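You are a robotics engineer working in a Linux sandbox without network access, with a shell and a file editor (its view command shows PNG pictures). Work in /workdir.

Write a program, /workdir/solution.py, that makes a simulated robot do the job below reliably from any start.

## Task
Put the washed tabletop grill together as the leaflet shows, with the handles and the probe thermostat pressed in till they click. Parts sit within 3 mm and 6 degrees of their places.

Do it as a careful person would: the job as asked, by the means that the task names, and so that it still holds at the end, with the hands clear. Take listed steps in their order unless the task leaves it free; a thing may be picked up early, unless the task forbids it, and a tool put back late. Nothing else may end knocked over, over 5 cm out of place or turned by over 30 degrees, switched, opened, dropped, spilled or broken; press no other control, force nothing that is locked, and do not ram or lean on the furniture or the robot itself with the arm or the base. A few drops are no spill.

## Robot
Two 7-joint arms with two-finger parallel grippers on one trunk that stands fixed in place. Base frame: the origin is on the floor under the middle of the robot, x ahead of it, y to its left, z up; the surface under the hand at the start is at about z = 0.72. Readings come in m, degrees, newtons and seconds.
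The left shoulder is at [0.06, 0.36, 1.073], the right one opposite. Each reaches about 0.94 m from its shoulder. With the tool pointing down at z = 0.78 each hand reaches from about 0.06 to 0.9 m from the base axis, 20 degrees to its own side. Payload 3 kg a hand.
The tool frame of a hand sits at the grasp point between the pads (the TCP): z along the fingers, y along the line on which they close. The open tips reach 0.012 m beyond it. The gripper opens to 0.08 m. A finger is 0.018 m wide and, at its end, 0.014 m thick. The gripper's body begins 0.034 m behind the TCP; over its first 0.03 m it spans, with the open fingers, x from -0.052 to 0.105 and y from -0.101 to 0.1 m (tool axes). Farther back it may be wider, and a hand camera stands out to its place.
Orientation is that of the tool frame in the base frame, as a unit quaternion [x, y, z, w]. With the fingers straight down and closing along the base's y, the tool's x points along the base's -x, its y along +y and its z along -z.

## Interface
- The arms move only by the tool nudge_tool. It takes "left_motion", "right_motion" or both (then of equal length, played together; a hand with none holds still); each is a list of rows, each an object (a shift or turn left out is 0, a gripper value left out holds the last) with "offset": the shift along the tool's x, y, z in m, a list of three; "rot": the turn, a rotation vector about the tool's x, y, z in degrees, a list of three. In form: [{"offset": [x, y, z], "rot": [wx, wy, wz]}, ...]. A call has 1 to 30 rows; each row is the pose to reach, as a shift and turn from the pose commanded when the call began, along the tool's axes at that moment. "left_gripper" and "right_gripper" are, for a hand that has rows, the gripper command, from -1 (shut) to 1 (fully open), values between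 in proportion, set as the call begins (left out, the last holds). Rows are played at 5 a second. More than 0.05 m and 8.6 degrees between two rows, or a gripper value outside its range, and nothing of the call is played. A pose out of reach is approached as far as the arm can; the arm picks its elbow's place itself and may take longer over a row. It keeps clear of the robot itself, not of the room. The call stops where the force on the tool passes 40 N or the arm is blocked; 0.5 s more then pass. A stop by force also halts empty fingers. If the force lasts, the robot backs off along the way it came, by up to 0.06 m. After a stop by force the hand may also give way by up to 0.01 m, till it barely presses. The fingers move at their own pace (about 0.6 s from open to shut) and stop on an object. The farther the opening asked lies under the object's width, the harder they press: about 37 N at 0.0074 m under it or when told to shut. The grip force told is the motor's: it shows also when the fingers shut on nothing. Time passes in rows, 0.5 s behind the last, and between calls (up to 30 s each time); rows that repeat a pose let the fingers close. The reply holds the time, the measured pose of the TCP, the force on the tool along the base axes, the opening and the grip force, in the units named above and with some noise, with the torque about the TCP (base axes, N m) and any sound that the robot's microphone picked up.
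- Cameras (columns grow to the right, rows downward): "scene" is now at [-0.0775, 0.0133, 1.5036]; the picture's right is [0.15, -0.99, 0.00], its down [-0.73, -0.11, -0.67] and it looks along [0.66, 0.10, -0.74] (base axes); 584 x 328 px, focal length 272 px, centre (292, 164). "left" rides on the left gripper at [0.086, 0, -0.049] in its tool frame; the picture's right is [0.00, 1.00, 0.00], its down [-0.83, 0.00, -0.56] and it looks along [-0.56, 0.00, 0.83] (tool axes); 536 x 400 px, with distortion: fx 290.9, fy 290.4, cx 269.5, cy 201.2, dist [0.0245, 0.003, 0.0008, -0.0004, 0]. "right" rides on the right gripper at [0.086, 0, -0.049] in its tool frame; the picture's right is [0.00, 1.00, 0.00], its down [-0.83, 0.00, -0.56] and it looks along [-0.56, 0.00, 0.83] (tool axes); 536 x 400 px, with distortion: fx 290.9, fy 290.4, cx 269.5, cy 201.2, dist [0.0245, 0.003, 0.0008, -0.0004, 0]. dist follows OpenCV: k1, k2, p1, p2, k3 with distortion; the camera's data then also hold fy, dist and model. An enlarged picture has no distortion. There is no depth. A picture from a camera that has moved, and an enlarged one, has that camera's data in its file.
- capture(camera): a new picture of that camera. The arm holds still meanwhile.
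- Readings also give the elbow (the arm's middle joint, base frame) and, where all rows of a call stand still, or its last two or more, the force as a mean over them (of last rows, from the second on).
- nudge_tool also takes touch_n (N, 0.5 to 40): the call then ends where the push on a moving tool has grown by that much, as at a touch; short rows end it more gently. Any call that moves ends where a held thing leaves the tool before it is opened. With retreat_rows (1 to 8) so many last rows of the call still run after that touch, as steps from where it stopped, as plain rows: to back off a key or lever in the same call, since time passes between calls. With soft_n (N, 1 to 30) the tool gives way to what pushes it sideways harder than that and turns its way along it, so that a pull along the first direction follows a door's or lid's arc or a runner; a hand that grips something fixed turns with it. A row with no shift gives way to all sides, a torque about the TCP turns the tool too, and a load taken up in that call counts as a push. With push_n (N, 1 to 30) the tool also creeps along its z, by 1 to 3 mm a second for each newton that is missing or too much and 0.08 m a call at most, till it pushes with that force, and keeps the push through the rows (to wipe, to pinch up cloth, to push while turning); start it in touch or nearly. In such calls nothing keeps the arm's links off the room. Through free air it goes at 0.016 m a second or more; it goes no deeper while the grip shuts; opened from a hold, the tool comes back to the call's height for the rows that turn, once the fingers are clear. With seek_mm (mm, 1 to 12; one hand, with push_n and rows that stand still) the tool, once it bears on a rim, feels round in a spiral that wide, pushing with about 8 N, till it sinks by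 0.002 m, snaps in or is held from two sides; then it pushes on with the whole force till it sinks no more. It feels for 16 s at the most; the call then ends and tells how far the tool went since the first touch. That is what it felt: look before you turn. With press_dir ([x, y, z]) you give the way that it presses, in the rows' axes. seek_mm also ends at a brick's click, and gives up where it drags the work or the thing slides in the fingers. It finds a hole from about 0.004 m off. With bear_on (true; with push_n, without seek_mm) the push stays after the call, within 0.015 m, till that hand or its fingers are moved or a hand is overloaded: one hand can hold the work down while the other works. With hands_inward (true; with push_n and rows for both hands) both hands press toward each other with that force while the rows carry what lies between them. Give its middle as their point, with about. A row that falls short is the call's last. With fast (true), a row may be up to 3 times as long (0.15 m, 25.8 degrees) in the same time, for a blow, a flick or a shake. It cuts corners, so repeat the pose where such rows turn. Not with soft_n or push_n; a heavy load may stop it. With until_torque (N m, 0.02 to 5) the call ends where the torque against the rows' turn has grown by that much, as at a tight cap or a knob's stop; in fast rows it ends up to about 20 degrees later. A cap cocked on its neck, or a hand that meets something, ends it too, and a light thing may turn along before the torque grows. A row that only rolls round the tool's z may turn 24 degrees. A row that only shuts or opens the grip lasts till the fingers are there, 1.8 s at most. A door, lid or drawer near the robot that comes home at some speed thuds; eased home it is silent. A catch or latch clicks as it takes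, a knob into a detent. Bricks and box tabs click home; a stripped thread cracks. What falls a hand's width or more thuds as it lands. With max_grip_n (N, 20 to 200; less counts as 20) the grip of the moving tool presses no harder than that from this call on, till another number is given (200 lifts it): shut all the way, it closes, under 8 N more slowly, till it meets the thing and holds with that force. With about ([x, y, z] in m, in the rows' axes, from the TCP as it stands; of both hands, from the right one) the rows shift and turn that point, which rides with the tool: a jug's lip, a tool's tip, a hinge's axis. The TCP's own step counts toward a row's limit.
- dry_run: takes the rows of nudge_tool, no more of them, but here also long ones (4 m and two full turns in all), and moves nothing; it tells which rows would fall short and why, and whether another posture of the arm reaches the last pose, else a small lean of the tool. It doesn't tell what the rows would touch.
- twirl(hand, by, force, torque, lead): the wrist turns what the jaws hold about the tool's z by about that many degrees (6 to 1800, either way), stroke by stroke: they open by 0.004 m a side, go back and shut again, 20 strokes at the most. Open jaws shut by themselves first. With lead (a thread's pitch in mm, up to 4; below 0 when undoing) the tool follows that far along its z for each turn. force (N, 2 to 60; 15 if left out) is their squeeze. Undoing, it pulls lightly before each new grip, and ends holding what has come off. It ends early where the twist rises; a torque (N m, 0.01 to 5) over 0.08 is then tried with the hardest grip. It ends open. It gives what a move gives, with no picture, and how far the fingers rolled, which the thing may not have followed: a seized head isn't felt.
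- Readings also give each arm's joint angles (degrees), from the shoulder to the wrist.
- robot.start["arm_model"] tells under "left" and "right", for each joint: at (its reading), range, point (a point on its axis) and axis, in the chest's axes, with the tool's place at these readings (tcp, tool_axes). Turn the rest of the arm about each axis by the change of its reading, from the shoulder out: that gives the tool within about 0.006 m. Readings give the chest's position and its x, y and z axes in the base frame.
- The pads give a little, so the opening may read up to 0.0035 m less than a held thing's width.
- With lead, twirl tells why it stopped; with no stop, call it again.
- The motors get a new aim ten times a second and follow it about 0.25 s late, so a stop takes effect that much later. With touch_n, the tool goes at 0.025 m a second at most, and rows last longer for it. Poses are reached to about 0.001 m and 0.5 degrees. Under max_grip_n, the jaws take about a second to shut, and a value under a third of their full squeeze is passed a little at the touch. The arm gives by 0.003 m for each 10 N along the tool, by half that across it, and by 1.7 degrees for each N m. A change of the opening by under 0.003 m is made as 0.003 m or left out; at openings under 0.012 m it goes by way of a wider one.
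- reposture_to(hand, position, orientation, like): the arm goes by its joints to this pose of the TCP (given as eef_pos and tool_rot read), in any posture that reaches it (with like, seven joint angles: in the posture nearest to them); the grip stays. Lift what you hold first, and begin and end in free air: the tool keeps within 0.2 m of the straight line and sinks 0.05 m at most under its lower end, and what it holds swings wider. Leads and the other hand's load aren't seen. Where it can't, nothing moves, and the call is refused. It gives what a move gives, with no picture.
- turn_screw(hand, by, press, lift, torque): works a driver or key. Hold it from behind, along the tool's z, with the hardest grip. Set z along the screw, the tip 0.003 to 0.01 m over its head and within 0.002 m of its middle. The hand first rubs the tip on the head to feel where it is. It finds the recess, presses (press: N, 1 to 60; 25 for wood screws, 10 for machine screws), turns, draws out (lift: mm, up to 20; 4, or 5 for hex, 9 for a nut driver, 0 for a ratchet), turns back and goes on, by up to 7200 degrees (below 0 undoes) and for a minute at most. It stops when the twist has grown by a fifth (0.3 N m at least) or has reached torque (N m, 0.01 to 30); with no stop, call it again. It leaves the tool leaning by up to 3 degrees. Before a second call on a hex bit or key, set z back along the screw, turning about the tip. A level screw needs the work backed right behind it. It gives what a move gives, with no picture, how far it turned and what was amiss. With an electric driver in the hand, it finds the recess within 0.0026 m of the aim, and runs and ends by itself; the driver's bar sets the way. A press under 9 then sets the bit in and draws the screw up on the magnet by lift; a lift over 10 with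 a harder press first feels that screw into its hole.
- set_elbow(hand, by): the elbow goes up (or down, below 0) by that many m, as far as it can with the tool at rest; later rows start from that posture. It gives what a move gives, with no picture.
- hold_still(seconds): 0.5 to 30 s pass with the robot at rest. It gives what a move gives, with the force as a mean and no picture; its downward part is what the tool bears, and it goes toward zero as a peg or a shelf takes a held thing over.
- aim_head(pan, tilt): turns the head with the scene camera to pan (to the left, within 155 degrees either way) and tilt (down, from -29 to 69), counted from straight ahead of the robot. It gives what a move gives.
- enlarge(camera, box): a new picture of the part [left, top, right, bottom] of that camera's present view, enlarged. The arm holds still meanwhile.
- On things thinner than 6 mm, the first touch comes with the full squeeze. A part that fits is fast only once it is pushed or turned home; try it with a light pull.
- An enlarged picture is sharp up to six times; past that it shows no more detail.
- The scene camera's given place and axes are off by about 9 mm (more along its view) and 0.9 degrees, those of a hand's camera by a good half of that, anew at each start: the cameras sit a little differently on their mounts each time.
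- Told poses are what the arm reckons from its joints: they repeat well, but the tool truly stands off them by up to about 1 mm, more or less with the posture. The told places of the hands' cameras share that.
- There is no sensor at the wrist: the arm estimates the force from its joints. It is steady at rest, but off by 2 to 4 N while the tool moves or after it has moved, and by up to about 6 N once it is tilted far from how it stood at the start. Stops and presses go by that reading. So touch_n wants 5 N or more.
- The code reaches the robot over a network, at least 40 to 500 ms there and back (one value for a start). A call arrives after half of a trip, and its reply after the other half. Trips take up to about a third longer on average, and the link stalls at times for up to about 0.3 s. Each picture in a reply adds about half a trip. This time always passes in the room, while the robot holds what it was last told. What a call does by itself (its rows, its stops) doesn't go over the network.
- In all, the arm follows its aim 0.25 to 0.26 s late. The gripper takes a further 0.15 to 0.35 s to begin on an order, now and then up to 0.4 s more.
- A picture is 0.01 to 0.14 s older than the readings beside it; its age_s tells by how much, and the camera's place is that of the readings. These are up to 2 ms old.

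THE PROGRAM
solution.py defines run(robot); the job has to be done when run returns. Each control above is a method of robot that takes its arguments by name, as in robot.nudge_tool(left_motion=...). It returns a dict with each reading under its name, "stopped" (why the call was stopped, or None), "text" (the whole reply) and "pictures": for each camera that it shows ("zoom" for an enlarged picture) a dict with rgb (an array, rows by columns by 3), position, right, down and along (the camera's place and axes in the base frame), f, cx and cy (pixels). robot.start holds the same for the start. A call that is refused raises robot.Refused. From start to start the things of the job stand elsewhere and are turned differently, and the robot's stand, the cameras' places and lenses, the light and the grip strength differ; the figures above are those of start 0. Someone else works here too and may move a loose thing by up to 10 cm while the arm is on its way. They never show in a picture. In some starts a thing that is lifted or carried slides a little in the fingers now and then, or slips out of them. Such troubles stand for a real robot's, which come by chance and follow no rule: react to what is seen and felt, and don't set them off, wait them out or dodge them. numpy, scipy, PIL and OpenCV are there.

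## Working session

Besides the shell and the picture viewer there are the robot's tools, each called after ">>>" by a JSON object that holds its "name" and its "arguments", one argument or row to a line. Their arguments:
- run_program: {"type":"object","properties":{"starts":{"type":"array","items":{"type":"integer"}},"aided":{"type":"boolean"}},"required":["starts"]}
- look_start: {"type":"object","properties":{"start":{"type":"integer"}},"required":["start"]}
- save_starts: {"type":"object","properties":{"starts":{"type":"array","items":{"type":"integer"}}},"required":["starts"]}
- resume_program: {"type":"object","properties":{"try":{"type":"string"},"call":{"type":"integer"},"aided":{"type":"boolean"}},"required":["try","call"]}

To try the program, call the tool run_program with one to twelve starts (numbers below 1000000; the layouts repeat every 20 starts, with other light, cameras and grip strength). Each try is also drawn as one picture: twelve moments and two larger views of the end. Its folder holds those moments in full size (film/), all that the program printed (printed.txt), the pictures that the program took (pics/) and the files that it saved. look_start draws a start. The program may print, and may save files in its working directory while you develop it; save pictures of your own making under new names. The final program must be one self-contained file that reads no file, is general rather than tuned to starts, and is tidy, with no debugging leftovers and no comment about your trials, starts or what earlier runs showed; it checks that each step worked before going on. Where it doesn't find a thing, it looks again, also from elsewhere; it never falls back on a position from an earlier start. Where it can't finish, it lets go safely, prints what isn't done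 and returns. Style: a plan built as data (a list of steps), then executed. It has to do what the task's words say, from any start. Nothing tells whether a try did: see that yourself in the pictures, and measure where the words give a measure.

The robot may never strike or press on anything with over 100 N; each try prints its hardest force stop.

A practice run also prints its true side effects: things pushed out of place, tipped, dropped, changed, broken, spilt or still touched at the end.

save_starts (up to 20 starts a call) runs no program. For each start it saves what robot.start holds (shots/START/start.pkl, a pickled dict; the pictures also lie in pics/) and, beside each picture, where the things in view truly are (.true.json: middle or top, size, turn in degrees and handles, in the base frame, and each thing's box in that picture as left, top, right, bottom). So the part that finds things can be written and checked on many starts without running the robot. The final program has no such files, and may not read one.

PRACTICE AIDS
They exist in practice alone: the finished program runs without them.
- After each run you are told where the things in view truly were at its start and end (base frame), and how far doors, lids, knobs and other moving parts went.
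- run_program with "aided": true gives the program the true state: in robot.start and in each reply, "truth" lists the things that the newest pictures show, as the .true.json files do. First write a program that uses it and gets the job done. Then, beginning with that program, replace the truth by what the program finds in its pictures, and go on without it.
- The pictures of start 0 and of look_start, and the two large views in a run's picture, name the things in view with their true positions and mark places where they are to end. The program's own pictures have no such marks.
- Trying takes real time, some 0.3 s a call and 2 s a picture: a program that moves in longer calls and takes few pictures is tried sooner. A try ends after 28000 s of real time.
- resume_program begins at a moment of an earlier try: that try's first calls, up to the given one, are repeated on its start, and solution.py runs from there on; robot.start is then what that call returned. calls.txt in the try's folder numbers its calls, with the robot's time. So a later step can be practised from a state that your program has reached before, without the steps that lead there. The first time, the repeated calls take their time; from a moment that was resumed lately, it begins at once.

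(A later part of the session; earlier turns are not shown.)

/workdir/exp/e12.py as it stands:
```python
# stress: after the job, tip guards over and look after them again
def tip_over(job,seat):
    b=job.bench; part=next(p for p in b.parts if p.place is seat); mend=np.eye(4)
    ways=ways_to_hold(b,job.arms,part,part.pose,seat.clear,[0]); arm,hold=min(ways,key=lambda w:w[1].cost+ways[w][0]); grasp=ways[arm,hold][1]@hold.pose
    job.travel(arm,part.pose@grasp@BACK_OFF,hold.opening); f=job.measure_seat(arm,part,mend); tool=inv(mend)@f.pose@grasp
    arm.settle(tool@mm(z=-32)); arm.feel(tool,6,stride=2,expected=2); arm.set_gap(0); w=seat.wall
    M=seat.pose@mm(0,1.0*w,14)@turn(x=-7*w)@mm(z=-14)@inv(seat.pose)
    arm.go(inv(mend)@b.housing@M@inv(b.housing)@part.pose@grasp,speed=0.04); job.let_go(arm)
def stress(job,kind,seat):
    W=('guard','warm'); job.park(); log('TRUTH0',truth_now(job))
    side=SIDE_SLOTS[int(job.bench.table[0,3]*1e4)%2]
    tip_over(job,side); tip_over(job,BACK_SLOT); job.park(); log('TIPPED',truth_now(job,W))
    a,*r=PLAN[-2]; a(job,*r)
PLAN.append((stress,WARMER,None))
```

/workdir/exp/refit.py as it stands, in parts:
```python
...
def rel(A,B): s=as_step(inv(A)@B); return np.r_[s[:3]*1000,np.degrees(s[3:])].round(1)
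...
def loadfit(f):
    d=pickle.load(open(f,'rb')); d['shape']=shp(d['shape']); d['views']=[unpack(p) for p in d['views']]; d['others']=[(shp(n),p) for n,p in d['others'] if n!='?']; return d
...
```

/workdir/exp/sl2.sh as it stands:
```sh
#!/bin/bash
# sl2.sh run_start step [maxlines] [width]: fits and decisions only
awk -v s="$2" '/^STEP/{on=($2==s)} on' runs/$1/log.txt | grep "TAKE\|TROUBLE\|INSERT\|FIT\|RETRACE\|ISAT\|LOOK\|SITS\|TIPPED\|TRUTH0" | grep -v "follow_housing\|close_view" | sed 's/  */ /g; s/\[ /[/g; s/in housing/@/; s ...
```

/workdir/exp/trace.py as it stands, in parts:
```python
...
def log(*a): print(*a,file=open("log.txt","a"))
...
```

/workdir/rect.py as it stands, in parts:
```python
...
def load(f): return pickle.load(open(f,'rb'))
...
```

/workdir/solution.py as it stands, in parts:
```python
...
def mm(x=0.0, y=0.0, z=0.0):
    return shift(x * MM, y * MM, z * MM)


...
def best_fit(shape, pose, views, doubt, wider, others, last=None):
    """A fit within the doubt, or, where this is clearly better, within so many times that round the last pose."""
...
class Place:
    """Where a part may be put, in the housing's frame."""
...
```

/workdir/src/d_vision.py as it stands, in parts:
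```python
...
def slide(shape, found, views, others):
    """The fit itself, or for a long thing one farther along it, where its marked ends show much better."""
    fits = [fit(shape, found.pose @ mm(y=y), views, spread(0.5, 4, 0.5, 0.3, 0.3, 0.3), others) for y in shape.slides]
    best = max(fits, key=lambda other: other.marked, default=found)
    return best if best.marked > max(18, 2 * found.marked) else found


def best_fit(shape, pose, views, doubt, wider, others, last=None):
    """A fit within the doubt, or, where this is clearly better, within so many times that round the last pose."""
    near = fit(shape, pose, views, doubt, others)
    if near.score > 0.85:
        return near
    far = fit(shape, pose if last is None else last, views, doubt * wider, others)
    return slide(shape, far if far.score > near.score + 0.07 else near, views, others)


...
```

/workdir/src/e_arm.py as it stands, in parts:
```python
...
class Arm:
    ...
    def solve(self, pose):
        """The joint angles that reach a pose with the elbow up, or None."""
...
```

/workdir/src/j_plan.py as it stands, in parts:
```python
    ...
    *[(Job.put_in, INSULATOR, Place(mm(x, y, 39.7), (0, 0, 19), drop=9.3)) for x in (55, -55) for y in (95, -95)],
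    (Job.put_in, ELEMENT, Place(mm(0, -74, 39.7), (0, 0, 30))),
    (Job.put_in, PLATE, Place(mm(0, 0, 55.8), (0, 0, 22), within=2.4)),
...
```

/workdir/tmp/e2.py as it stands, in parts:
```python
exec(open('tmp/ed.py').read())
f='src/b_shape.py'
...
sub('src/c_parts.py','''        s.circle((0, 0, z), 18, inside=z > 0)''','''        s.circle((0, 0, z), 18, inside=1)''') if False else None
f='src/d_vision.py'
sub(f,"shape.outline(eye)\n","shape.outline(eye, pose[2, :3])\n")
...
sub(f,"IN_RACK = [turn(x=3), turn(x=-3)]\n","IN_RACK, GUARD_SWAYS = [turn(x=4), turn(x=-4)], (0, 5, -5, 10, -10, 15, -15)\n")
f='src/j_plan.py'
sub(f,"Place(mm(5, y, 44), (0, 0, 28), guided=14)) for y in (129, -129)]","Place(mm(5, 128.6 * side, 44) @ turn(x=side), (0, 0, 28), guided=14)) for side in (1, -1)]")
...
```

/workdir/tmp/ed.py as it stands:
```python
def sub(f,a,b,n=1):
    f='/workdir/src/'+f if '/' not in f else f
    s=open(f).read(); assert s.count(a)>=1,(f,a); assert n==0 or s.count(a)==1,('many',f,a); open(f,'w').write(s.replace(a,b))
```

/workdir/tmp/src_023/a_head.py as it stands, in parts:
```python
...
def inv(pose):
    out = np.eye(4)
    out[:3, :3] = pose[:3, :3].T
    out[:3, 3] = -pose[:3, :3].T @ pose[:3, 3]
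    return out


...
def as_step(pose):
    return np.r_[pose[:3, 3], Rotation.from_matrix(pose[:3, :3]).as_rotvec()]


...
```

```bash
cd /workdir && echo == 88; awk '/^STEP/{on=($2==10)} on' runs/023_start88/log.txt | grep "TAKE\|TROUBLE\|INSERT\|FIT\|ISAT" | grep -v follow_h | sed 's/  */ /g; s/\[ /[/g; s/in housing/@/; s/measure_//; s/FIT //; s/ moved//; s/\(close_view_housing [^ ]*\) \[[^]]*\]/\1/' | cut -c1-130 | head -36; echo == 90; exp/sl2.sh 023_start90 11 24 130; echo == 97;  exp/sl2.sh 023_start97 0 14 170
```

```text
== 88
 TAKE sloped splash guard left hold 0 slack 2 at [169.4 36.2 4.9 3.7 -3.3 -84.1] to [5. 129. 44. 0. 0. 0.]
 f158_take_guard 0.90/204 [0.5 -0.4 0.1 -0.4 0. -0.1] @ [169.1 35.6 5. 3.4 -3. -84.3]
 f160_close_view_housing 0.58/87 @ [1. 1.5 0. 0. -0. -0. ]
 f161_grip_guard 0.86/231 0.96/118 0.74/113 [-3.6 -0.4 0.4 0. 1.1 0.1] @ [1.7 128.8 100.9 0. 1. 0.1]
 f163_close_view_housing 0.54/92 @ [0.9 1.4 0. 0. -0. -0. ]
 f164_grip_guard 0.88/252 0.96/115 0.81/137 [-0.9 -0.1 -0.1 -0. -0. 0. ] @ [-0.1 128.4 93.1 -0. 1. 0.1]
 f166_close_view_housing 0.42/107 @ [1.1 1.5 0. 0. -0. -0. ]
 f167_grip_guard 0.91/254 0.95/115 0.87/139 [-1.1 -0.1 0.1 -0.1 0. 0. ] @ [5. 129. 70.5 -0.2 -0.2 -0.3]
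 INSERT False off [-1.1 0. 15.6] clicked False
 f169_close_view_housing 0.63/79 @ [1.4 1.4 0.2 0. -0. -0. ]
 f170_grip_guard 0.87/226 0.94/121 0.76/105 [0.1 -0.1 0.1 -0.1 -0.2 -0.1] @ [6.4 129. 100.4 -0. -0.3 -0.3]
 f172_close_view_housing 0.62/83 @ [1.4 1.4 0.3 0. -0. -0. ]
 f173_grip_guard 0.88/252 0.95/121 0.81/131 [-0.2 0. 0.1 0. -0. 0. ] @ [4.7 128.5 93.2 -0.2 0.1 -0.2]
 f175_close_view_housing 0.38/108 @ [1.3 1.4 0. 0. -0. -0. ]
 f176_grip_guard 0.89/259 0.94/121 0.84/138 [-0.3 0. 0.1 0. 0. 0. ] @ [5. 129.1 70.1 0. -0.4 -0.2]
 INSERT False off [-0.6 0.2 17.3] clicked False
 f178_close_view_housing 0.63/84 @ [1.6 1.4 0.3 0. -0.1 -0. ]
 f179_grip_guard 0.88/225 0.95/120 0.77/105 [0.1 -0.1 0.1 -0. -0.2 -0.1] @ [5.6 129. 100.5 0.2 0.1 -0.3]
 f181_close_view_housing 0.59/88 @ [1.6 1.4 0.3 0. -0. -0. ]
 f182_grip_guard 0.86/253 0.96/121 0.77/132 [0.1 0.1 -0.1 0. -0. 0. ] @ [5.7 128.4 92. 0. -0.6 -0.2]
 f184_close_view_housing 0.64/78 @ [1.3 -1.2 0.5 -0. -0. -0. ]
 f185_grip_guard 0.87/260 0.95/121 0.79/139 [0.1 0.1 -0.2 0. -0. 0. ] @ [4.7 129.7 70.4 -0.3 0.1 0.1]
 INSERT False off [-0.2 0.1 18. ] clicked False
 f187_close_view_housing 0.61/85 @ [1.6 1.9 0. 0. -0. -0. ]
 f188_grip_guard 0.90/227 0.96/122 0.80/105 [1.3 0. -0.5 -0. -0.5 -0.1] @ [6.6 130.2 100. -0.1 -0.3 -0.4]
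 f190_close_view_housing 0.56/87 @ [1.6 1.6 0.2 0. -0. -0. ]
 f191_grip_guard 0.87/250 0.95/120 0.80/130 [-0.4 0.1 0.2 0.1 0. 0.1] @ [6.3 129.8 92. 0.3 -0.7 0.1]
 f193_close_view_housing 0.47/89 @ [1.5 -1.2 0. -0. -0. 0. ]
 f194_grip_guard 0.90/262 0.94/120 0.87/141 [-1.2 -0. 0.7 0. 0.1 0. ] @ [4.5 127.3 71.2 -0.2 0.1 0.1]
 INSERT True off [-0.6 -2.1 2.5] clicked False
 f196_close_view_housing 0.57/107 @ [1.4 -1. 0.3 -0. -0. -0. ]
 f197_seat_guard 0.86/395 0.86/197 0.85/198 [-0.3 -0.3 0.8 2.4 -0. 0.1] @ [4.7 128.7 44.8 2.4 -0. 0.1]
 ISAT True [-0.3 -0.3 0.8 2.4 -0. 0.1]
 ISAT True [-0.3 -0.3 0.8 2.4 -0. 0.1]
== 90
 TAKE sloped splash guard left hold 0 slack -4 at [147.1 -44.2 4.7 3.5 -2.4 -90. ] to [5. -129. 44. 0. 0. 0.]
 f147_take_guard 0.97/214 [1. -0.2 0.4 0.1 0. 0.1] @ [146.9 -45.1 5.1 3.6 -2.5 -89.9]
 f150_grip_guard 0.86/238 0.87/107 0.84/131 [0.5 0.3 -0.2 0.1 -0.6 -0.1] @ [10.7 -144.4 99.8 0.1 -0.7 40.1]
 f153_grip_guard 0.90/173 0.90/105 0.92/68 [-1.3 0. -0.4 0. 0.1 -0.1] @ [4. -129. 90.8 0.3 -0.4 -0.3]
 f156_grip_guard 0.92/173 0.92/105 0.95/68 [-1.4 0. -0.4 0. 0.1 -0.1] @ [5.4 -129.8 70.2 -0.3 -0.1 0.2]
 INSERT False off [0.8 0.2 18. ] clicked False
 f159_grip_guard 0.84/241 0.88/107 0.80/134 [1.9 -0. -0. 0. -0.5 0.1] @ [11.9 -145.5 100.4 -0.1 -0.4 40.1]
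 f160_grip_guard 0.84/238 0.87/106 0.83/132 [2.2 -0.1 -0. -0.1 -0.4 0.1] @ [12.2 -145.4 100.4 -0.2 -0.3 40. ]
 f163_grip_guard 0.88/174 0.93/106 0.78/68 [0.1 -0.2 -1. -0.1 -0. 0. ] @ [7.8 -126.2 91.8 -0.1 -0.6 -0.2]
 f166_grip_guard 0.86/174 0.94/106 0.67/68 [0.2 -0.2 -1.1 -0.1 -0. 0. ] @ [5.4 -129.3 70.2 -0.2 0.2 -0.3]
 INSERT True off [-0.6 2.5 0.3] clicked False
 f169_seat_guard 0.76/352 0.87/191 0.62/161 [0.3 0.7 0.2 -5.4 0.1 -0.3] @ [5.3 -128.3 44.2 -5.4 0.1 -0.3]
 f170_seat_guard 0.78/353 0.91/191 0.62/162 [0.3 1.6 0.5 -4.6 0.1 -0.1] @ [5.3 -127.4 44.5 -4.6 0.1 -0.1]
 ISAT False [0.3 0.7 0.2 -5.4 0.1 -0.3]
 f172_examine_guard 0.86/433 0.84/214 0.87/219 [-0.4 -0.6 -0.1 -4.2 -0.1 -0.1] @ [4.6 -129.6 43.9 -4.2 -0.1 -0.1]
 ISAT True [-0.4 -0.6 -0.1 -4.2 -0.1 -0.1]
== 97
 TAKE grease chute right hold 0 slack 0 at [-10.3 -404.7 8.4 1. 0.2 -0.1] to [-89. 0. 38. 0. 0. 0.]
 f009_take_chute 0.88/206 [0.6 -0.3 -0.9 -1. 0. 0.2] @ [-9.5 -404.9 7.5 0. 0.2 0.1]
 TROUBLE Lost('the grease chute slipped out of the fingers') call 63
 RETRACE 1 grease chute last [-9. -404.4 32. -0.3 0. 0.5] -> [(array([-17. , -404. , 12.5, -0.4, 78.6, 1.2]), False)] 70s
 TROUBLE(choose) Lost('the grease chute cannot be brought to its place by either hand') call 75
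 RETRACE 2 grease chute last [-17. -404. 12.5 -0.4 78.6 1.2] -> [(array([-17.1, -403.8, 12.8, -0.4, 78.9, 1.1]), False)] 56s
 TAKE insulator right hold 0 slack 0 at [-9.8 -356.8 8.2 -0. -0.4 -3.8] to [-89. 70. 62. 0. 0. 0.]
 f012_take_insulator 0.99/111 [0.7 0.3 -1. 0. 0.2 0. ] @ [-9. -356.4 7.2 0. -0.2 -3.8]
 f015_grip_insulator 0.71/155 0.77/79 0.64/74 [-0.3 -0.3 -0.5 -0.3 0.1 -0. ] @ [-91.6 69.1 108.6 -0.2 0.3 0.1]
 f016_grip_insulator 0.71/156 0.77/81 0.64/75 [-0.2 -0.3 -0.6 -0.6 0.1 -0. ] @ [-91.6 69. 108.6 -0.5 0.3 0.1]
 f019_grip_insulator 0.62/150 0.79/79 0.43/71 [-0.2 -0.3 -0.6 -0.4 0. -0. ] @ [-88.5 69.6 87.4 -0.1 -0.3 0.2]
 f020_grip_insulator 0.62/153 0.78/81 0.42/71 [0.1 -0.1 -0.1 -0.4 -0.1 -0. ] @ [-88.5 69.5 87.4 -0.4 -0.3 0.2]
 INSERT True off [0.1 0.8 0.3] clicked False
 f023_seat_insulator 0.94/225 0.95/111 0.93/114 [0.2 0.5 0.6 0. 0.2 0. ] @ [-88.8 70.5 62.6 0. 0.2 0. ]
```

```bash
cd /workdir && cat > tmp/e1.py <<'E'
exec(open('tmp/ed.py').read())
sub('d_vision.py','''    return slide(shape, far if far.score > near.score + 0.07 else near, views, others)''','''    near_odds, far_odds = (found.score - min(0.004 * np.sum(np.linalg.solve(doubt, as_step(inv(pose) @ found.pose)) ** 2), 0.07)
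                           for found in (near, far))
    return slide(shape, far if far_odds > near_odds + 0.01 else near, views, others)''')
E
cat > exp/bf.py <<'E'
from refit import *
import re
fs=sorted(glob.glob('runs/02[23]_*/f*_*.pkl')); P={}
for f in fs:
    b=f.split('/')[-1]; P[(f.split('/')[1],int(b[1:4]))]=f
n=0; C={}
for (d,k),f in P.items():
    g=P.get((d,k+1))
    if not g or f.split('/')[-1][4:]!=g.split('/')[-1][4:] or 'housing' in f: continue
    A,B=(pickle.load(open(x,'rb')) for x in (f,g))
    if np.allclose(A['doubt'],B['doubt']) or not np.array_equal(A['views'][0]['rgb'],B['views'][0]['rgb']): continue
    sc={}
    for l in open('runs/'+d+'/log.txt'):
        m=re.match(r'\s+FIT f(\d+)_\S+ ([\d.]+)/',l)
        if m: sc[int(m.group(1))]=float(m.group(2))
    dn,df=(np.sum(np.linalg.solve(A['doubt'],as_step(inv(A['pose'])@x['found']))**2) for x in (A,B))
    old=sc[k+1]>sc[k]+.07; new=sc[k+1]-min(.004*df,.07)>sc[k]-min(.004*dn,.07)+.01
    key=f.split('/')[-1][5:-4]; C.setdefault(key,[0,0,0]); C[key][0]+=1; C[key][1]+=old; C[key][2]+=new
    if new!=old and np.abs(rel(A['found'],B['found'])).max()>1: print(d[-8:],f.split('/')[-1][:-4],sc[k],sc[k+1],'%.0f %.0f'%(dn,df),rel(A['pose'],A['found']),rel(A['pose'],B['found']))
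print(C)
E
./py exp/bf.py | sed 's/  */ /g; s/measure_//' | cut -c1-330 | tail -45
```

```text
_start82 f242_grip_warmer 0.63 0.67 0 8 [-0.1 0.2 -0.5 0.2 -0.2 -0. ] [ 0.3 -0.3 -0.6 -0.1 -1.7 -0.1]
_start83 f208_grip_thermostat 0.71 0.76 3 10 [-1.7 0.4 -1. 0.3 0.3 0.2] [-3.5 0.5 -2.1 0.3 2.3 0.3]
_start86 f143_grip_plate 0.75 0.82 2 6 [-0.2 1.2 -0.1 -0.7 -0.1 -0.1] [-0.9 1. -2. -0.7 1.4 -0.1]
_start94 f192_grip_thermostat 0.63 0.67 6 12 [-2.5 -0.5 -1.5 -0.1 0.6 -0.4] [-3.9 -0.4 -2.4 0.2 1.8 -0.6]
_start97 f238_examine_warmer 0.69 0.71 0 1 [-0.1 -0. -1.8 -0.2 -0. 0.1] [-0.7 -0.2 -1.3 -0. 1.8 0.2]
_start97 f246_examine_warmer 0.7 0.71 0 0 [ 0.3 -0. -0.2 0.1 -0.8 0.1] [-0.1 -0.2 0.3 0.2 0.3 0.1]
_start99 f092_grip_plate 0.68 0.7 1 4 [ 0.5 -0.3 1.3 0.1 -0.1 0.2] [ 0.5 -1.6 1.3 0.2 -0.1 0.2]
_start81 f182_grip_warmer 0.67 0.71 8 11 [ 0.2 0.9 -1.3 3.1 -0.3 0.1] [ 0.1 -0.7 -1.5 3.3 0. -0. ]
_start81 f249_examine_warmer 0.56 0.62 17 36 [ 1.8 0.7 -6.6 3. 0.9 0.8] [ 1. -0.9 -10.1 4.7 0.8 0.4]
_start88 f152_seat_handle 0.64 0.71 6 27 [-0. -0.1 4.6 -0.7 0.6 -0.4] [-1.4 0.5 6.1 0.1 6.1 -0.5]
_start90 f089_grip_element 0.77 0.82 2 6 [-0.4 0.6 -0. -0.9 0. 0.4] [ 0. 0.3 0.2 -0.5 -0.6 -1.1]
_start90 f098_grip_plate 0.69 0.71 5 6 [ 0.1 1.5 -0.3 0.2 0.8 -0.2] [-1. 2.1 -0.4 0.2 0.8 -0.1]
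_start91 f216_grip_thermostat 0.64 0.7 5 12 [-2.3 -0.4 -1.8 -0.1 0.5 -0.2] [-3.8 -0.5 -2.7 -0.4 2.6 0. ]
_start91 f232_seat_cup 0.44 0.5 6 54 [-1.3 0. -1.1 0.2 -0.5 -1. ] [-3. 0.7 -3.8 -0.6 -1.5 0.6]
_start97 f150_grip_handle 0.71 0.74 0 5 [ 0. -0.3 -0.7 -0.1 0.1 0.1] [-1.4 0.5 -1.2 1. 1.6 0.1]
_start97 f215_grip_guard 0.83 0.88 2 11 [-0.6 -0.2 -2. -0.2 0.1 0. ] [ 0. -0.4 -3.4 -0.5 -0.6 0. ]
_start97 f261_grip_guard 0.76 0.83 9 15 [-0.5 0.3 -4.3 0.3 0.1 -0.2] [-0.6 -0.2 -5.7 -0.3 0.1 -0.1]
_start97 f433_take_warmer 0.6 0.62 2 3 [ 1.6 -0.1 0.6 -0.5 -0. -0.3] [ 1.7 1.7 0.6 -0.5 -0. -0.3]
_start97 f437_grip_warmer 0.79 0.83 18 32 [ 0.2 -0.9 -6.1 0.3 0.5 -0.1] [ 0.9 -2. -7.7 0.9 -0.5 -0. ]
_start97 f441_grip_warmer 0.77 0.83 16 34 [ 0.2 -0.7 -5.8 0.6 0.2 0.1] [ 1. -1.6 -8. 1.1 -0.5 0.1]
{'examine_guard': [6, 0, np.int64(0)], 'grip_chute': [28, 0, np.int64(0)], 'measure_grip_reflector': [27, 1, np.int64(6)], 'verify_reflector': [3, 0, np.int64(1)], 'measure_grip_insulator': [143, 0, np.int64(8)], 'verify_insulator': [5, 0, np.int64(0)], 'take_insulator': [1, 0, np.int64(0)], 'measure_grip_element': [34, 1, np.in
```

```bash
cd /workdir && cat > tmp/e1.py <<'E'
exec(open('tmp/ed.py').read())
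sub('j_plan.py','Place(mm(0, -74, 39.7), (0, 0, 30)))','Place(mm(0, -74, 39.7), (0, 0, 30), within=2.2))')
E
python3 tmp/e1.py; ./mk exp/e12.py; python3 -c "import ast;ast.parse(open('solution.py').read())"; python3 -m pyflakes solution.py 2>&1 | head -5; rm -rf tmp/src_024; cp -r src tmp/src_024; ./py - <<'E'
from exp.refit import *
d=loadfit('runs/023_start81/f178_measure_grip_warmer.pkl')
r=best_fit(d['shape'],d['pose'],d['views'],d['doubt'],(4,2,4,3,7,3),d['others']); print(r.score,rel(d['pose'],r.pose))
E
```

```text
python3.13: No module named pyflakes
0.8603158598761044 [  0.  -27.7  -3.1   3.3   0.2  -0. ]
```

>>> {"name": "run_program", "arguments": {
  "starts": [81,84,87,88,90,97,53,100,102,105,106,112],
  "aided": true
}}

```text
start 81: the program ran to its end; ended at 1025 s after 574 calls; force stops 0; side effects: none; picture: runs/024_start81/film.png
truly, at the start (base frame, m): grill housing middle [0.615, 0.165, 0.751], turned -90.0 degrees; cooking plate middle [0.528, 0.498, 0.739], turned -85.0 degrees; heat reflector middle [0.706, 0.515, 0.735], turned -85.0 degrees; insulator middle [0.634, -0.043, 0.739], turned 171.0 degrees; insulator middle [0.614, -0.094, 0.739], turned -85.0 degrees; insulator middle [0.628, -0.151, 0.739], turned -52.0 degrees; insulator middle [0.621, -0.179, 0.739], turned -85.0 degrees; heating element middle [0.753, -0.125, 0.737], turned -85.0 degrees; grease chute middle [0.625, -0.228, 0.739], turned -85.0 degrees; grease cup middle [0.547, -0.171, 0.739], turned -172.0 degrees; bun warmer middle [0.645, -0.281, 0.736], turned 5.0 degrees; long splash guard middle [0.792, 0.138, 0.759], turned -91.0 degrees; sloped splash guard middle [0.767, 0.138, 0.759], turned -91.0 degrees; sloped splash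 guard middle [0.742, 0.139, 0.759], turned -91.0 degrees; carrying handle middle [0.668, -0.078, 0.751], turned 5.0 degrees; carrying handle middle [0.677, -0.188, 0.751], turned 5.0 degrees
truly, at the end (base frame, m): grill housing middle [0.615, 0.165, 0.751], turned -90.0 degrees; cooking plate middle [0.615, 0.165, 0.79], turned -90.0 degrees; heat reflector middle [0.614, 0.165, 0.767], turned -90.0 degrees; insulator middle [0.67, 0.07, 0.773], turned 83.0 degrees; insulator middle [0.67, 0.259, 0.773], turned -51.0 degrees; heating element middle [0.616, 0.164, 0.771], turned -90.0 degrees; grease chute middle [0.527, 0.165, 0.771], turned -90.0 degrees; grease cup middle [0.542, 0.165, 0.743], turned -90.0 degrees; bun warmer middle [0.659, 0.164, 0.826], turned -89.0 degrees; long splash guard middle [0.705, 0.165, 0.799], turned -90.0 degrees; sloped splash guard middle [0.62, 0.294, 0.799], turned 0.0 degrees; sloped splash guard middle [0.621, 0.038, 0.799], turned 0.0 degrees; carrying handle middle [0.615, 0.318, 0.782], turned 90.0 degrees; carrying handle middle [0.615, 0.012, 0.782], turned -90.0 degrees; probe thermostat middle [0.498, 0.077, 0.748], turned -90.0 degrees; plate drying board middle [0.611, 0.506, 0.723], turned -85.0 degrees

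start 84: the program ran to its end; ended at 1345 s after 651 calls; force stops 0; side effects: none; picture: runs/024_start84/film.png
truly, at the start (base frame, m): grill housing middle [0.565, 0.115, 0.751], turned -90.0 degrees; cooking plate middle [0.495, 0.505, 0.739], turned -108.0 degrees; heat reflector middle [0.665, 0.449, 0.735], turned -108.0 degrees; insulator middle [0.545, -0.111, 0.739], turned -87.0 degrees; insulator middle [0.643, -0.066, 0.728], turned -10.0 degrees; insulator middle [0.55, -0.197, 0.739], turned -87.0 degrees; insulator middle [0.552, -0.24, 0.739], turned -87.0 degrees; heating element middle [0.685, -0.189, 0.737], turned -87.0 degrees; grease chute middle [0.555, -0.289, 0.739], turned -87.0 degrees; grease cup middle [0.433, -0.249, 0.739], turned 15.0 degrees; bun warmer middle [0.573, -0.342, 0.736], turned 3.0 degrees; long splash guard middle [0.766, 0.077, 0.759], turned -91.0 degrees; sloped splash guard middle [0.741, 0.078, 0.759], turned -91.0 degrees; sloped splash guard middle [0.716, 0.078, 0.759], turned -91.0 degrees; carrying handle middle [0.602, -0.14, 0.751], turned 3.0 degrees; carrying handle middle [0.608, -0.25, 0.751], turned 3.0 degrees
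truly, at the end (base frame, m): grill housing middle [0.565, 0.115, 0.751], turned -90.0 degrees; cooking plate middle [0.563, 0.114, 0.79], turned -90.0 degrees; heat reflector middle [0.565, 0.115, 0.767], turned -90.0 degrees; insulator middle [0.51, 0.02, 0.773], turned -97.0 degrees; heating element middle [0.566, 0.115, 0.771], turned -90.0 degrees; grease chute middle [0.476, 0.115, 0.771], turned -91.0 degrees; grease cup middle [0.492, 0.116, 0.743], turned -90.0 degrees; bun warmer middle [0.608, 0.114, 0.826], turned 89.0 degrees; long splash guard middle [0.655, 0.115, 0.799], turned -90.0 degrees; sloped splash guard middle [0.571, 0.245, 0.799], turned 0.0 degrees; sloped splash guard middle [0.57, -0.012, 0.799], turned 0.0 degrees; carrying handle middle [0.565, 0.268, 0.782], turned 90.0 degrees; carrying handle middle [0.565, -0.038, 0.782], turned 90.0 degrees; probe thermostat middle [0.448, 0.027, 0.748], turned -90.0 degrees; plate drying board middle [0.573, 0.479, 0.723], turned -108.0 degrees; fittings drying board middle [0.567, -0.23, 0.729], turned -87.0 degrees

start 87: the program ran to its end; ended at 1207 s after 636 calls; force stops 0; side effects: none; picture: runs/024_start87/film.png
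truly, at the start (base frame, m): grill housing middle [0.565, 0.165, 0.751], turned -90.0 degrees; cooking plate middle [0.493, 0.542, 0.739], turned -92.0 degrees; heat reflector middle [0.66, 0.564, 0.735], turned -93.0 degrees; insulator middle [0.569, -0.038, 0.739], turned 21.0 degrees; insulator middle [0.538, -0.18, 0.739], turned 22.0 degrees; insulator middle [0.55, -0.136, 0.739], turned -90.0 degrees; insulator middle [0.533, -0.041, 0.739], turned 37.0 degrees; heating element middle [0.686, -0.135, 0.737], turned -90.0 degrees; grease chute middle [0.432, 0.006, 0.733], turned 68.0 degrees; grease cup middle [0.455, -0.175, 0.739], turned -90.0 degrees; bun warmer middle [0.565, -0.282, 0.736], turned 0.0 degrees; long splash guard middle [0.764, 0.161, 0.759], turned -93.0 degrees; sloped splash guard middle [0.739, 0.163, 0.759], turned -93.0 degrees; sloped splash guard middle [0.714, 0.164, 0.759], turned -93.0 degrees; carrying handle middle [0.605, -0.082, 0.751], turned 0.0 degrees; carrying handle middle [0.605, -0.192, 0.751], turned 0.0 degrees
truly, at the end (base frame, m): grill housing middle [0.565, 0.165, 0.751], turned -90.0 degrees; cooking plate middle [0.565, 0.164, 0.79], turned -90.0 degrees; heat reflector middle [0.566, 0.164, 0.767], turned -90.0 degrees; heating element middle [0.565, 0.165, 0.771], turned -90.0 degrees; grease chute middle [0.475, 0.164, 0.771], turned 90.0 degrees; grease cup middle [0.492, 0.165, 0.743], turned -90.0 degrees; bun warmer middle [0.608, 0.163, 0.826], turned 90.0 degrees; long splash guard middle [0.656, 0.166, 0.799], turned 90.0 degrees; sloped splash guard middle [0.569, 0.295, 0.799], turned 0.0 degrees; sloped splash guard middle [0.57, 0.038, 0.799], turned 0.0 degrees; carrying handle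 middle [0.565, 0.318, 0.782], turned 90.0 degrees; carrying handle middle [0.565, 0.012, 0.782], turned 90.0 degrees; probe thermostat middle [0.448, 0.077, 0.748], turned -90.0 degrees; plate drying board middle [0.576, 0.538, 0.723], turned -92.0 degrees; fittings drying board middle [0.565, -0.17, 0.729], turned -90.0 degrees

start 88: the program ran to its end; ended at 1394 s after 637 calls; force stops 0; side effects: none; picture: runs/024_start88/film.png
truly, at the start (base frame, m): grill housing middle [0.565, 0.265, 0.751], turned -90.0 degrees; cooking plate middle [0.488, 0.607, 0.739], turned -86.0 degrees; heat reflector middle [0.701, 0.61, 0.735], turned 93.0 degrees; insulator middle [0.504, 0.089, 0.728], turned 178.0 degrees; insulator middle [0.535, 0.012, 0.739], turned 86.0 degrees; insulator middle [0.55, -0.036, 0.739], turned -90.0 degrees; insulator middle [0.55, -0.079, 0.739], turned -90.0 degrees; heating element middle [0.694, -0.046, 0.737], turned 103.0 degrees; grease chute middle [0.55, -0.128, 0.739], turned -90.0 degrees; grease cup middle [0.454, -0.075, 0.739], turned -90.0 degrees; bun warmer middle [0.565, -0.182, 0.736], turned 0.0 degrees; long splash guard middle [0.755, 0.305, 0.759], turned -84.0 degrees; sloped splash guard middle [0.73, 0.302, 0.759], turned -84.0 degrees; sloped splash guard middle [0.705, 0.3, 0.759], turned -84.0 degrees; carrying handle middle [0.605, 0.018, 0.751], turned 0.0 degrees; carrying handle middle [0.605, -0.092, 0.751], turned 0.0 degrees
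truly, at the end (base frame, m): grill housing middle [0.565, 0.265, 0.751], turned -90.0 degrees; cooking plate middle [0.564, 0.264, 0.79], turned -90.0 degrees; heat reflector middle [0.566, 0.264, 0.767], turned -90.0 degrees; insulator middle [0.51, 0.17, 0.773], turned 172.0 degrees; insulator middle [0.62, 0.36, 0.773], turned 150.0 degrees; insulator middle [0.619, 0.17, 0.773], turned 173.0 degrees; insulator middle [0.51, 0.36, 0.773], turned 94.0 degrees; heating element middle [0.565, 0.264, 0.771], turned -90.0 degrees; grease chute middle [0.475, 0.266, 0.771], turned -90.0 degrees; grease cup middle [0.492, 0.266, 0.743], turned -90.0 degrees; bun warmer middle [0.608, 0.266, 0.826], turned -90.0 degrees; long splash guard middle [0.656, 0.265, 0.799], turned -90.0 degrees; sloped splash guard middle [0.57, 0.394, 0.799], turned 0.0 degrees; sloped splash guard middle [0.57, 0.138, 0.799], turned 0.0 degrees; carrying handle middle [0.565, 0.418, 0.782], turned 90.0 degrees; carrying handle middle [0.565, 0.112, 0.782], turned -90.0 degrees

start 90: the program ran to its end; ended at 1181 s after 661 calls; force stops 0; side effects: none; picture: runs/024_start90/film.png
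truly, at the start (base frame, m): grill housing middle [0.665, 0.165, 0.751], turned -90.0 degrees; cooking plate middle [0.595, 0.54, 0.739], turned -90.0 degrees; heat reflector middle [0.774, 0.539, 0.735], turned -90.0 degrees; insulator middle [0.65, -0.05, 0.739], turned -90.0 degrees; insulator middle [0.65, -0.093, 0.739], turned -90.0 degrees; insulator middle [0.665, -0.136, 0.739], turned -14.0 degrees; insulator middle [0.65, -0.179, 0.739], turned -90.0 degrees; heating element middle [0.832, -0.197, 0.734], turned -175.0 degrees; grease chute middle [0.65, -0.228, 0.739], turned -90.0 degrees; grease cup middle [0.533, -0.177, 0.739], turned 132.0 degrees; bun warmer middle [0.698, -0.337, 0.733], turned 156.0 degrees; long splash guard middle [0.861, 0.119, 0.759], turned -90.0 degrees; sloped splash guard middle [0.836, 0.119, 0.759], turned -90.0 degrees; sloped splash guard middle [0.811, 0.119, 0.759], turned -90.0 degrees; carrying handle middle [0.705, -0.082, 0.751], turned 0.0 degrees; carrying handle middle [0.705, -0.192, 0.751], turned 0.0 degrees
truly, at the end (base frame, m): grill housing middle [0.665, 0.165, 0.751], turned -90.0 degrees; cooking plate middle [0.667, 0.166, 0.79], turned -89.0 degrees; heat reflector middle [0.667, 0.164, 0.767], turned -90.0 degrees; insulator middle [0.72, 0.069, 0.773], turned -160.0 degrees; insulator middle [0.72, 0.26, 0.773], turned -11.0 degrees; insulator middle [0.611, 0.26, 0.773], turned 149.0 degrees; insulator middle [0.61, 0.071, 0.773], turned 101.0 degrees; heating element middle [0.666, 0.165, 0.771], turned -89.0 degrees; grease chute middle [0.577, 0.165, 0.771], turned -90.0 degrees; grease cup middle [0.592, 0.166, 0.743], turned -90.0 degrees; bun warmer middle [0.709, 0.164, 0.826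], turned -90.0 degrees; long splash guard middle [0.755, 0.165, 0.799], turned -90.0 degrees; sloped splash guard middle [0.669, 0.294, 0.799], turned 0.0 degrees; sloped splash guard middle [0.669, 0.037, 0.799], turned 0.0 degrees; carrying handle middle [0.665, 0.318, 0.782], turned 90.0 degrees; carrying handle middle [0.665, 0.012, 0.782], turned -90.0 degrees

start 97: the program ran to its end; ended at 1203 s after 590 calls; force stops 0; side effects: none; picture: runs/024_start97/film.png
truly, at the start (base frame, m): grill housing middle [0.515, 0.215, 0.751], turned -90.0 degrees; cooking plate middle [0.417, 0.545, 0.739], turned -84.0 degrees; heat reflector middle [0.595, 0.564, 0.735], turned -84.0 degrees; insulator middle [0.498, -0.028, 0.739], turned 67.0 degrees; insulator middle [0.417, 0.025, 0.733], turned -120.0 degrees; insulator middle [0.506, -0.099, 0.739], turned -90.0 degrees; insulator middle [0.506, -0.142, 0.739], turned -90.0 degrees; heating element middle [0.684, -0.146, 0.737], turned -100.0 degrees; grease chute middle [0.506, -0.191, 0.739], turned -90.0 degrees; grease cup middle [0.407, -0.15, 0.739], turned -173.0 degrees; bun warmer middle [0.463, -0.298, 0.73], turned -21.0 degrees; long splash guard middle [0.714, 0.167, 0.759], turned -94.0 degrees; sloped splash guard middle [0.689, 0.169, 0.759], turned -94.0 degrees; sloped splash guard middle [0.664, 0.17, 0.759], turned -94.0 degrees; carrying handle middle [0.56, -0.044, 0.751], turned 0.0 degrees; carrying handle middle [0.561, -0.154, 0.751], turned 0.0 degrees
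truly, at the end (base frame, m): grill housing middle [0.516, 0.215, 0.751], turned -90.0 degrees; cooking plate middle [0.516, 0.213, 0.79], turned -90.0 degrees; heat reflector middle [0.516, 0.214, 0.767], turned -90.0 degrees; insulator middle [0.461, 0.31, 0.773], turned -22.0 degrees; insulator middle [0.461, 0.12, 0.773], turned 96.0 degrees; heating element middle [0.517, 0.214, 0.771], turned -90.0 degrees; grease chute middle [0.426, 0.214, 0.771], turned -90.0 degrees; grease cup middle [0.442, 0.215, 0.743], turned -90.0 degrees; bun warmer middle [0.56, 0.217, 0.826], turned -90.0 degrees; long splash guard middle [0.606, 0.215, 0.799], turned -90.0 degrees; sloped splash guard middle [0.521, 0.343, 0.799], turned 0.0 degrees; sloped splash guard middle [0.522, 0.087, 0.799], turned 0.0 degrees; carrying handle middle [0.516, 0.062, 0.782], turned -90.0 degrees; carrying handle middle [0.515, 0.368, 0.782], turned 90.0 degrees; probe thermostat middle [0.399, 0.126, 0.748], turned -90.0 degrees; plate drying board middle [0.5, 0.554, 0.723], turned -84.0 degrees

start 53: the program ran to its end; ended at 1208 s after 668 calls; force stops 0; side effects: none; picture: runs/024_start53/film.png
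truly, at the start (base frame, m): grill housing middle [0.515, 0.215, 0.751], turned -90.0 degrees; cooking plate middle [0.39, 0.621, 0.738], turned 84.0 degrees; heat reflector middle [0.626, 0.54, 0.735], turned -79.0 degrees; insulator middle [0.457, -0.206, 0.739], turned -45.0 degrees; insulator middle [0.515, -0.014, 0.739], turned -145.0 degrees; insulator middle [0.415, -0.196, 0.739], turned 72.0 degrees; insulator middle [0.606, -0.197, 0.739], turned 167.0 degrees; heating element middle [0.636, -0.085, 0.737], turned -90.0 degrees; grease chute middle [0.527, -0.223, 0.739], turned -57.0 degrees; grease cup middle [0.405, -0.125, 0.739], turned -90.0 degrees; bun warmer middle [0.492, -0.323, 0.73], turned -166.0 degrees; long splash guard middle [0.71, 0.233, 0.759], turned -89.0 degrees; sloped splash guard middle [0.685, 0.232, 0.759], turned -89.0 degrees; sloped splash guard middle [0.66, 0.232, 0.759], turned -89.0 degrees; carrying handle middle [0.555, -0.032, 0.751], turned 0.0 degrees; carrying handle middle [0.555, -0.142, 0.751], turned 0.0 degrees
truly, at the end (base frame, m): grill housing middle [0.515, 0.215, 0.751], turned -90.0 degrees; cooking plate middle [0.513, 0.216, 0.79], turned -90.0 degrees; heat reflector middle [0.514, 0.215, 0.767], turned -90.0 degrees; heating element middle [0.516, 0.215, 0.771], turned -90.0 degrees; grease chute middle [0.426, 0.216, 0.771], turned -91.0 degrees; grease cup middle [0.442, 0.215, 0.743], turned -90.0 degrees; bun warmer middle [0.556, 0.213, 0.826], turned -90.0 degrees; long splash guard middle [0.605, 0.215, 0.799], turned -90.0 degrees; sloped splash guard middle [0.52, 0.343, 0.799], turned 0.0 degrees; sloped splash guard middle [0.52, 0.088, 0.799], turned 0.0 degrees; carrying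 handle middle [0.515, 0.368, 0.782], turned -90.0 degrees; carrying handle middle [0.515, 0.062, 0.782], turned -90.0 degrees; probe thermostat middle [0.398, 0.127, 0.748], turned -90.0 degrees; plate drying board middle [0.508, 0.54, 0.723], turned -92.0 degrees

start 100: the program ran to its end; ended at 1010 s after 581 calls; force stops 0; side effects: none; picture: runs/024_start100/film.png
truly, at the start (base frame, m): grill housing middle [0.615, 0.265, 0.751], turned -90.0 degrees; cooking plate middle [0.516, 0.624, 0.739], turned -91.0 degrees; heat reflector middle [0.695, 0.62, 0.735], turned -91.0 degrees; insulator middle [0.482, 0.105, 0.733], turned -153.0 degrees; insulator middle [0.6, 0.007, 0.739], turned -90.0 degrees; insulator middle [0.6, -0.036, 0.739], turned -90.0 degrees; insulator middle [0.6, -0.079, 0.739], turned -90.0 degrees; heating element middle [0.736, -0.035, 0.737], turned -90.0 degrees; grease chute middle [0.6, -0.128, 0.739], turned -90.0 degrees; grease cup middle [0.505, -0.075, 0.739], turned -90.0 degrees; bun warmer middle [0.685, -0.242, 0.733], turned 174.0 degrees; long splash guard middle [0.802, 0.27, 0.759], turned -96.0 degrees; sloped splash guard middle [0.777, 0.272, 0.759], turned -96.0 degrees; sloped splash guard middle [0.752, 0.274, 0.759], turned -96.0 degrees; carrying handle middle [0.655, 0.018, 0.751], turned 0.0 degrees; carrying handle middle [0.655, -0.092, 0.751], turned 0.0 degrees
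truly, at the end (base frame, m): grill housing middle [0.615, 0.265, 0.751], turned -90.0 degrees; cooking plate middle [0.615, 0.264, 0.79], turned -90.0 degrees; heat reflector middle [0.615, 0.265, 0.767], turned -90.0 degrees; insulator middle [0.56, 0.17, 0.773], turned 8.0 degrees; insulator middle [0.669, 0.36, 0.773], turned 92.0 degrees; insulator middle [0.669, 0.17, 0.773], turned 94.0 degrees; heating element middle [0.615, 0.265, 0.771], turned -89.0 degrees; grease cup middle [0.542, 0.266, 0.743], turned -90.0 degrees; bun warmer middle [0.659, 0.267, 0.826], turned 90.0 degrees; long splash guard middle [0.705, 0.265, 0.799], turned -90.0 degrees; sloped splash guard middle [0.62, 0.394, 0.799], turned 0.0 degrees; sloped splash guard middle [0.62, 0.138, 0.799], turned 0.0 degrees; carrying handle middle [0.615, 0.418, 0.782], turned 90.0 degrees; carrying handle middle [0.615, 0.112, 0.782], turned -90.0 degrees; probe thermostat middle [0.498, 0.177, 0.748], turned -90.0 degrees; plate drying board middle [0.599, 0.622, 0.723], turned -91.0 degrees

start 102: the program ran to its end; ended at 1243 s after 633 calls; force stops 0; side effects: none; picture: runs/024_start102/film.png
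truly, at the start (base frame, m): grill housing middle [0.665, 0.265, 0.751], turned -90.0 degrees; cooking plate middle [0.589, 0.616, 0.739], turned -84.0 degrees; heat reflector middle [0.767, 0.634, 0.735], turned -84.0 degrees; insulator middle [0.65, 0.05, 0.739], turned -90.0 degrees; insulator middle [0.65, 0.007, 0.739], turned -90.0 degrees; insulator middle [0.594, 0.088, 0.728], turned 3.0 degrees; insulator middle [0.65, -0.079, 0.739], turned -90.0 degrees; heating element middle [0.813, -0.054, 0.737], turned 74.0 degrees; grease chute middle [0.65, -0.128, 0.739], turned -90.0 degrees; grease cup middle [0.554, -0.075, 0.739], turned -90.0 degrees; bun warmer middle [0.68, -0.228, 0.733], turned 173.0 degrees; long splash guard middle [0.855, 0.24, 0.759], turned -96.0 degrees; sloped splash guard middle [0.83, 0.243, 0.759], turned -96.0 degrees; sloped splash guard middle [0.805, 0.245, 0.759], turned -96.0 degrees; carrying handle middle [0.705, 0.018, 0.751], turned 0.0 degrees; carrying handle middle [0.705, -0.092, 0.751], turned 0.0 degrees
truly, at the end (base frame, m): grill housing middle [0.666, 0.264, 0.751], turned -90.0 degrees; cooking plate middle [0.667, 0.265, 0.79], turned -90.0 degrees; heat reflector middle [0.667, 0.265, 0.767], turned -90.0 degrees; insulator middle [0.72, 0.359, 0.773], turned -71.0 degrees; insulator middle [0.61, 0.359, 0.773], turned 101.0 degrees; insulator middle [0.612, 0.169, 0.773], turned -127.0 degrees; heating element middle [0.666, 0.263, 0.771], turned -90.0 degrees; grease chute middle [0.578, 0.264, 0.771], turned -90.0 degrees; grease cup middle [0.593, 0.263, 0.743], turned -90.0 degrees; bun warmer middle [0.71, 0.263, 0.826], turned 90.0 degrees; long splash guard middle [0.756, 0.265, 0.799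], turned -90.0 degrees; sloped splash guard middle [0.67, 0.391, 0.799], turned 0.0 degrees; sloped splash guard middle [0.672, 0.135, 0.799], turned 0.0 degrees; carrying handle middle [0.665, 0.417, 0.782], turned 90.0 degrees; carrying handle middle [0.667, 0.111, 0.782], turned 91.0 degrees; probe thermostat middle [0.55, 0.175, 0.748], turned -90.0 degrees

start 105: the program ran to its end; ended at 1081 s after 599 calls; force stops 0; side effects: none; picture: runs/024_start105/film.png
truly, at the start (base frame, m): grill housing middle [0.515, 0.065, 0.751], turned -90.0 degrees; cooking plate middle [0.435, 0.406, 0.739], turned -86.0 degrees; heat reflector middle [0.649, 0.468, 0.735], turned -86.0 degrees; insulator middle [0.483, -0.137, 0.739], turned 88.0 degrees; insulator middle [0.512, -0.194, 0.739], turned -172.0 degrees; insulator middle [0.5, -0.236, 0.739], turned -90.0 degrees; insulator middle [0.5, -0.279, 0.739], turned -90.0 degrees; heating element middle [0.68, -0.376, 0.734], turned 92.0 degrees; grease chute middle [0.513, -0.323, 0.739], turned 85.0 degrees; grease cup middle [0.406, -0.282, 0.739], turned -130.0 degrees; bun warmer middle [0.47, -0.439, 0.733], turned 18.0 degrees; long splash guard middle [0.698, 0.068, 0.759], turned -89.0 degrees; sloped splash guard middle [0.673, 0.067, 0.759], turned -89.0 degrees; sloped splash guard middle [0.648, 0.066, 0.759], turned -89.0 degrees; carrying handle middle [0.555, -0.182, 0.751], turned 0.0 degrees; carrying handle middle [0.555, -0.292, 0.751], turned 0.0 degrees
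truly, at the end (base frame, m): grill housing middle [0.516, 0.065, 0.751], turned -90.0 degrees; cooking plate middle [0.515, 0.063, 0.79], turned -90.0 degrees; heat reflector middle [0.516, 0.064, 0.767], turned -90.0 degrees; insulator middle [0.46, 0.16, 0.773], turned -86.0 degrees; insulator middle [0.57, -0.03, 0.773], turned -166.0 degrees; insulator middle [0.57, 0.16, 0.773], turned 159.0 degrees; heating element middle [0.516, 0.064, 0.771], turned -89.0 degrees; grease chute middle [0.426, 0.065, 0.771], turned 90.0 degrees; grease cup middle [0.442, 0.064, 0.743], turned -90.0 degrees; bun warmer middle [0.559, 0.063, 0.826], turned 90.0 degrees; long splash guard middle [0.606, 0.065, 0.799], turned -90.0 degrees; sloped splash guard middle [0.52, 0.194, 0.799], turned 0.0 degrees; sloped splash guard middle [0.52, -0.062, 0.799], turned 0.0 degrees; carrying handle middle [0.515, 0.218, 0.782], turned -90.0 degrees; carrying handle middle [0.516, -0.088, 0.782], turned -90.0 degrees; probe thermostat middle [0.399, -0.024, 0.748], turned -90.0 degrees

start 106: the program ran to its end; ended at 1184 s after 678 calls; force stops 0; side effects: none; picture: runs/024_start106/film.png
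truly, at the start (base frame, m): grill housing middle [0.565, 0.215, 0.751], turned -90.0 degrees; cooking plate middle [0.458, 0.583, 0.739], turned -93.0 degrees; heat reflector middle [0.637, 0.575, 0.735], turned -93.0 degrees; insulator middle [0.55, 0.0, 0.739], turned -90.0 degrees; insulator middle [0.55, -0.043, 0.739], turned -90.0 degrees; insulator middle [0.476, 0.043, 0.728], turned -176.0 degrees; insulator middle [0.55, -0.129, 0.739], turned -90.0 degrees; heating element middle [0.686, -0.086, 0.737], turned -90.0 degrees; grease chute middle [0.55, -0.178, 0.739], turned -90.0 degrees; grease cup middle [0.433, -0.124, 0.739], turned 115.0 degrees; bun warmer middle [0.574, -0.316, 0.73], turned -5.0 degrees; long splash guard middle [0.765, 0.229, 0.759], turned -91.0 degrees; sloped splash guard middle [0.74, 0.229, 0.759], turned -91.0 degrees; sloped splash guard middle [0.715, 0.23, 0.759], turned -91.0 degrees; carrying handle middle [0.605, -0.032, 0.751], turned 0.0 degrees; carrying handle middle [0.605, -0.142, 0.751], turned 0.0 degrees
truly, at the end (base frame, m): grill housing middle [0.565, 0.215, 0.751], turned -90.0 degrees; cooking plate middle [0.565, 0.216, 0.79], turned -90.0 degrees; heat reflector middle [0.566, 0.216, 0.767], turned -90.0 degrees; insulator middle [0.511, 0.31, 0.773], turned -11.0 degrees; insulator middle [0.62, 0.12, 0.773], turned 4.0 degrees; insulator middle [0.51, 0.119, 0.773], turned -37.0 degrees; insulator middle [0.621, 0.31, 0.773], turned -168.0 degrees; heating element middle [0.565, 0.214, 0.771], turned -90.0 degrees; grease chute middle [0.475, 0.215, 0.771], turned -90.0 degrees; grease cup middle [0.492, 0.215, 0.743], turned -90.0 degrees; bun warmer middle [0.606, 0.215, 0.826], turned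 -90.0 degrees; long splash guard middle [0.656, 0.216, 0.799], turned 90.0 degrees; sloped splash guard middle [0.569, 0.342, 0.799], turned 0.0 degrees; sloped splash guard middle [0.57, 0.088, 0.799], turned 0.0 degrees; carrying handle middle [0.565, 0.368, 0.782], turned 90.0 degrees; carrying handle middle [0.566, 0.062, 0.782], turned -90.0 degrees

start 112: the program ran to its end; ended at 1004 s after 593 calls; force stops 0; side effects: none; picture: runs/024_start112/film.png
truly, at the start (base frame, m): grill housing middle [0.615, 0.115, 0.751], turned -90.0 degrees; cooking plate middle [0.531, 0.475, 0.739], turned -94.0 degrees; heat reflector middle [0.71, 0.463, 0.735], turned -94.0 degrees; insulator middle [0.592, -0.123, 0.739], turned -90.0 degrees; insulator middle [0.573, -0.07, 0.728], turned 177.0 degrees; insulator middle [0.481, -0.045, 0.733], turned -165.0 degrees; insulator middle [0.625, -0.161, 0.739], turned -11.0 degrees; heating element middle [0.754, -0.187, 0.737], turned -86.0 degrees; grease chute middle [0.625, -0.289, 0.739], turned -86.0 degrees; grease cup middle [0.526, -0.242, 0.739], turned -86.0 degrees; bun warmer middle [0.644, -0.341, 0.736], turned 4.0 degrees; long splash guard middle [0.808, 0.133, 0.759], turned -95.0 degrees; sloped splash guard middle [0.783, 0.136, 0.759], turned -95.0 degrees; sloped splash guard middle [0.758, 0.138, 0.759], turned -95.0 degrees; carrying handle middle [0.67, -0.139, 0.751], turned 4.0 degrees; carrying handle middle [0.677, -0.249, 0.751], turned 4.0 degrees
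truly, at the end (base frame, m): grill housing middle [0.615, 0.115, 0.751], turned -90.0 degrees; cooking plate middle [0.616, 0.114, 0.79], turned -90.0 degrees; heat reflector middle [0.615, 0.114, 0.767], turned -90.0 degrees; insulator middle [0.56, 0.021, 0.773], turned -128.0 degrees; heating element middle [0.616, 0.114, 0.771], turned -90.0 degrees; grease chute middle [0.527, 0.116, 0.771], turned -91.0 degrees; grease cup middle [0.542, 0.114, 0.743], turned -90.0 degrees; bun warmer middle [0.659, 0.114, 0.826], turned 90.0 degrees; long splash guard middle [0.705, 0.115, 0.799], turned -90.0 degrees; sloped splash guard middle [0.621, 0.241, 0.799], turned 0.0 degrees; sloped splash guard middle [0.62, -0.014, 0.799], turned 0.0 degrees; carrying handle middle [0.615, 0.268, 0.782], turned -90.0 degrees; carrying handle middle [0.615, -0.038, 0.782], turned 90.0 degrees; probe thermostat middle [0.498, 0.027, 0.748], turned -90.0 degrees; plate drying board middle [0.614, 0.469, 0.723], turned -94.0 degrees; fittings drying board middle [0.636, -0.23, 0.729], turned -86.0 degrees
```

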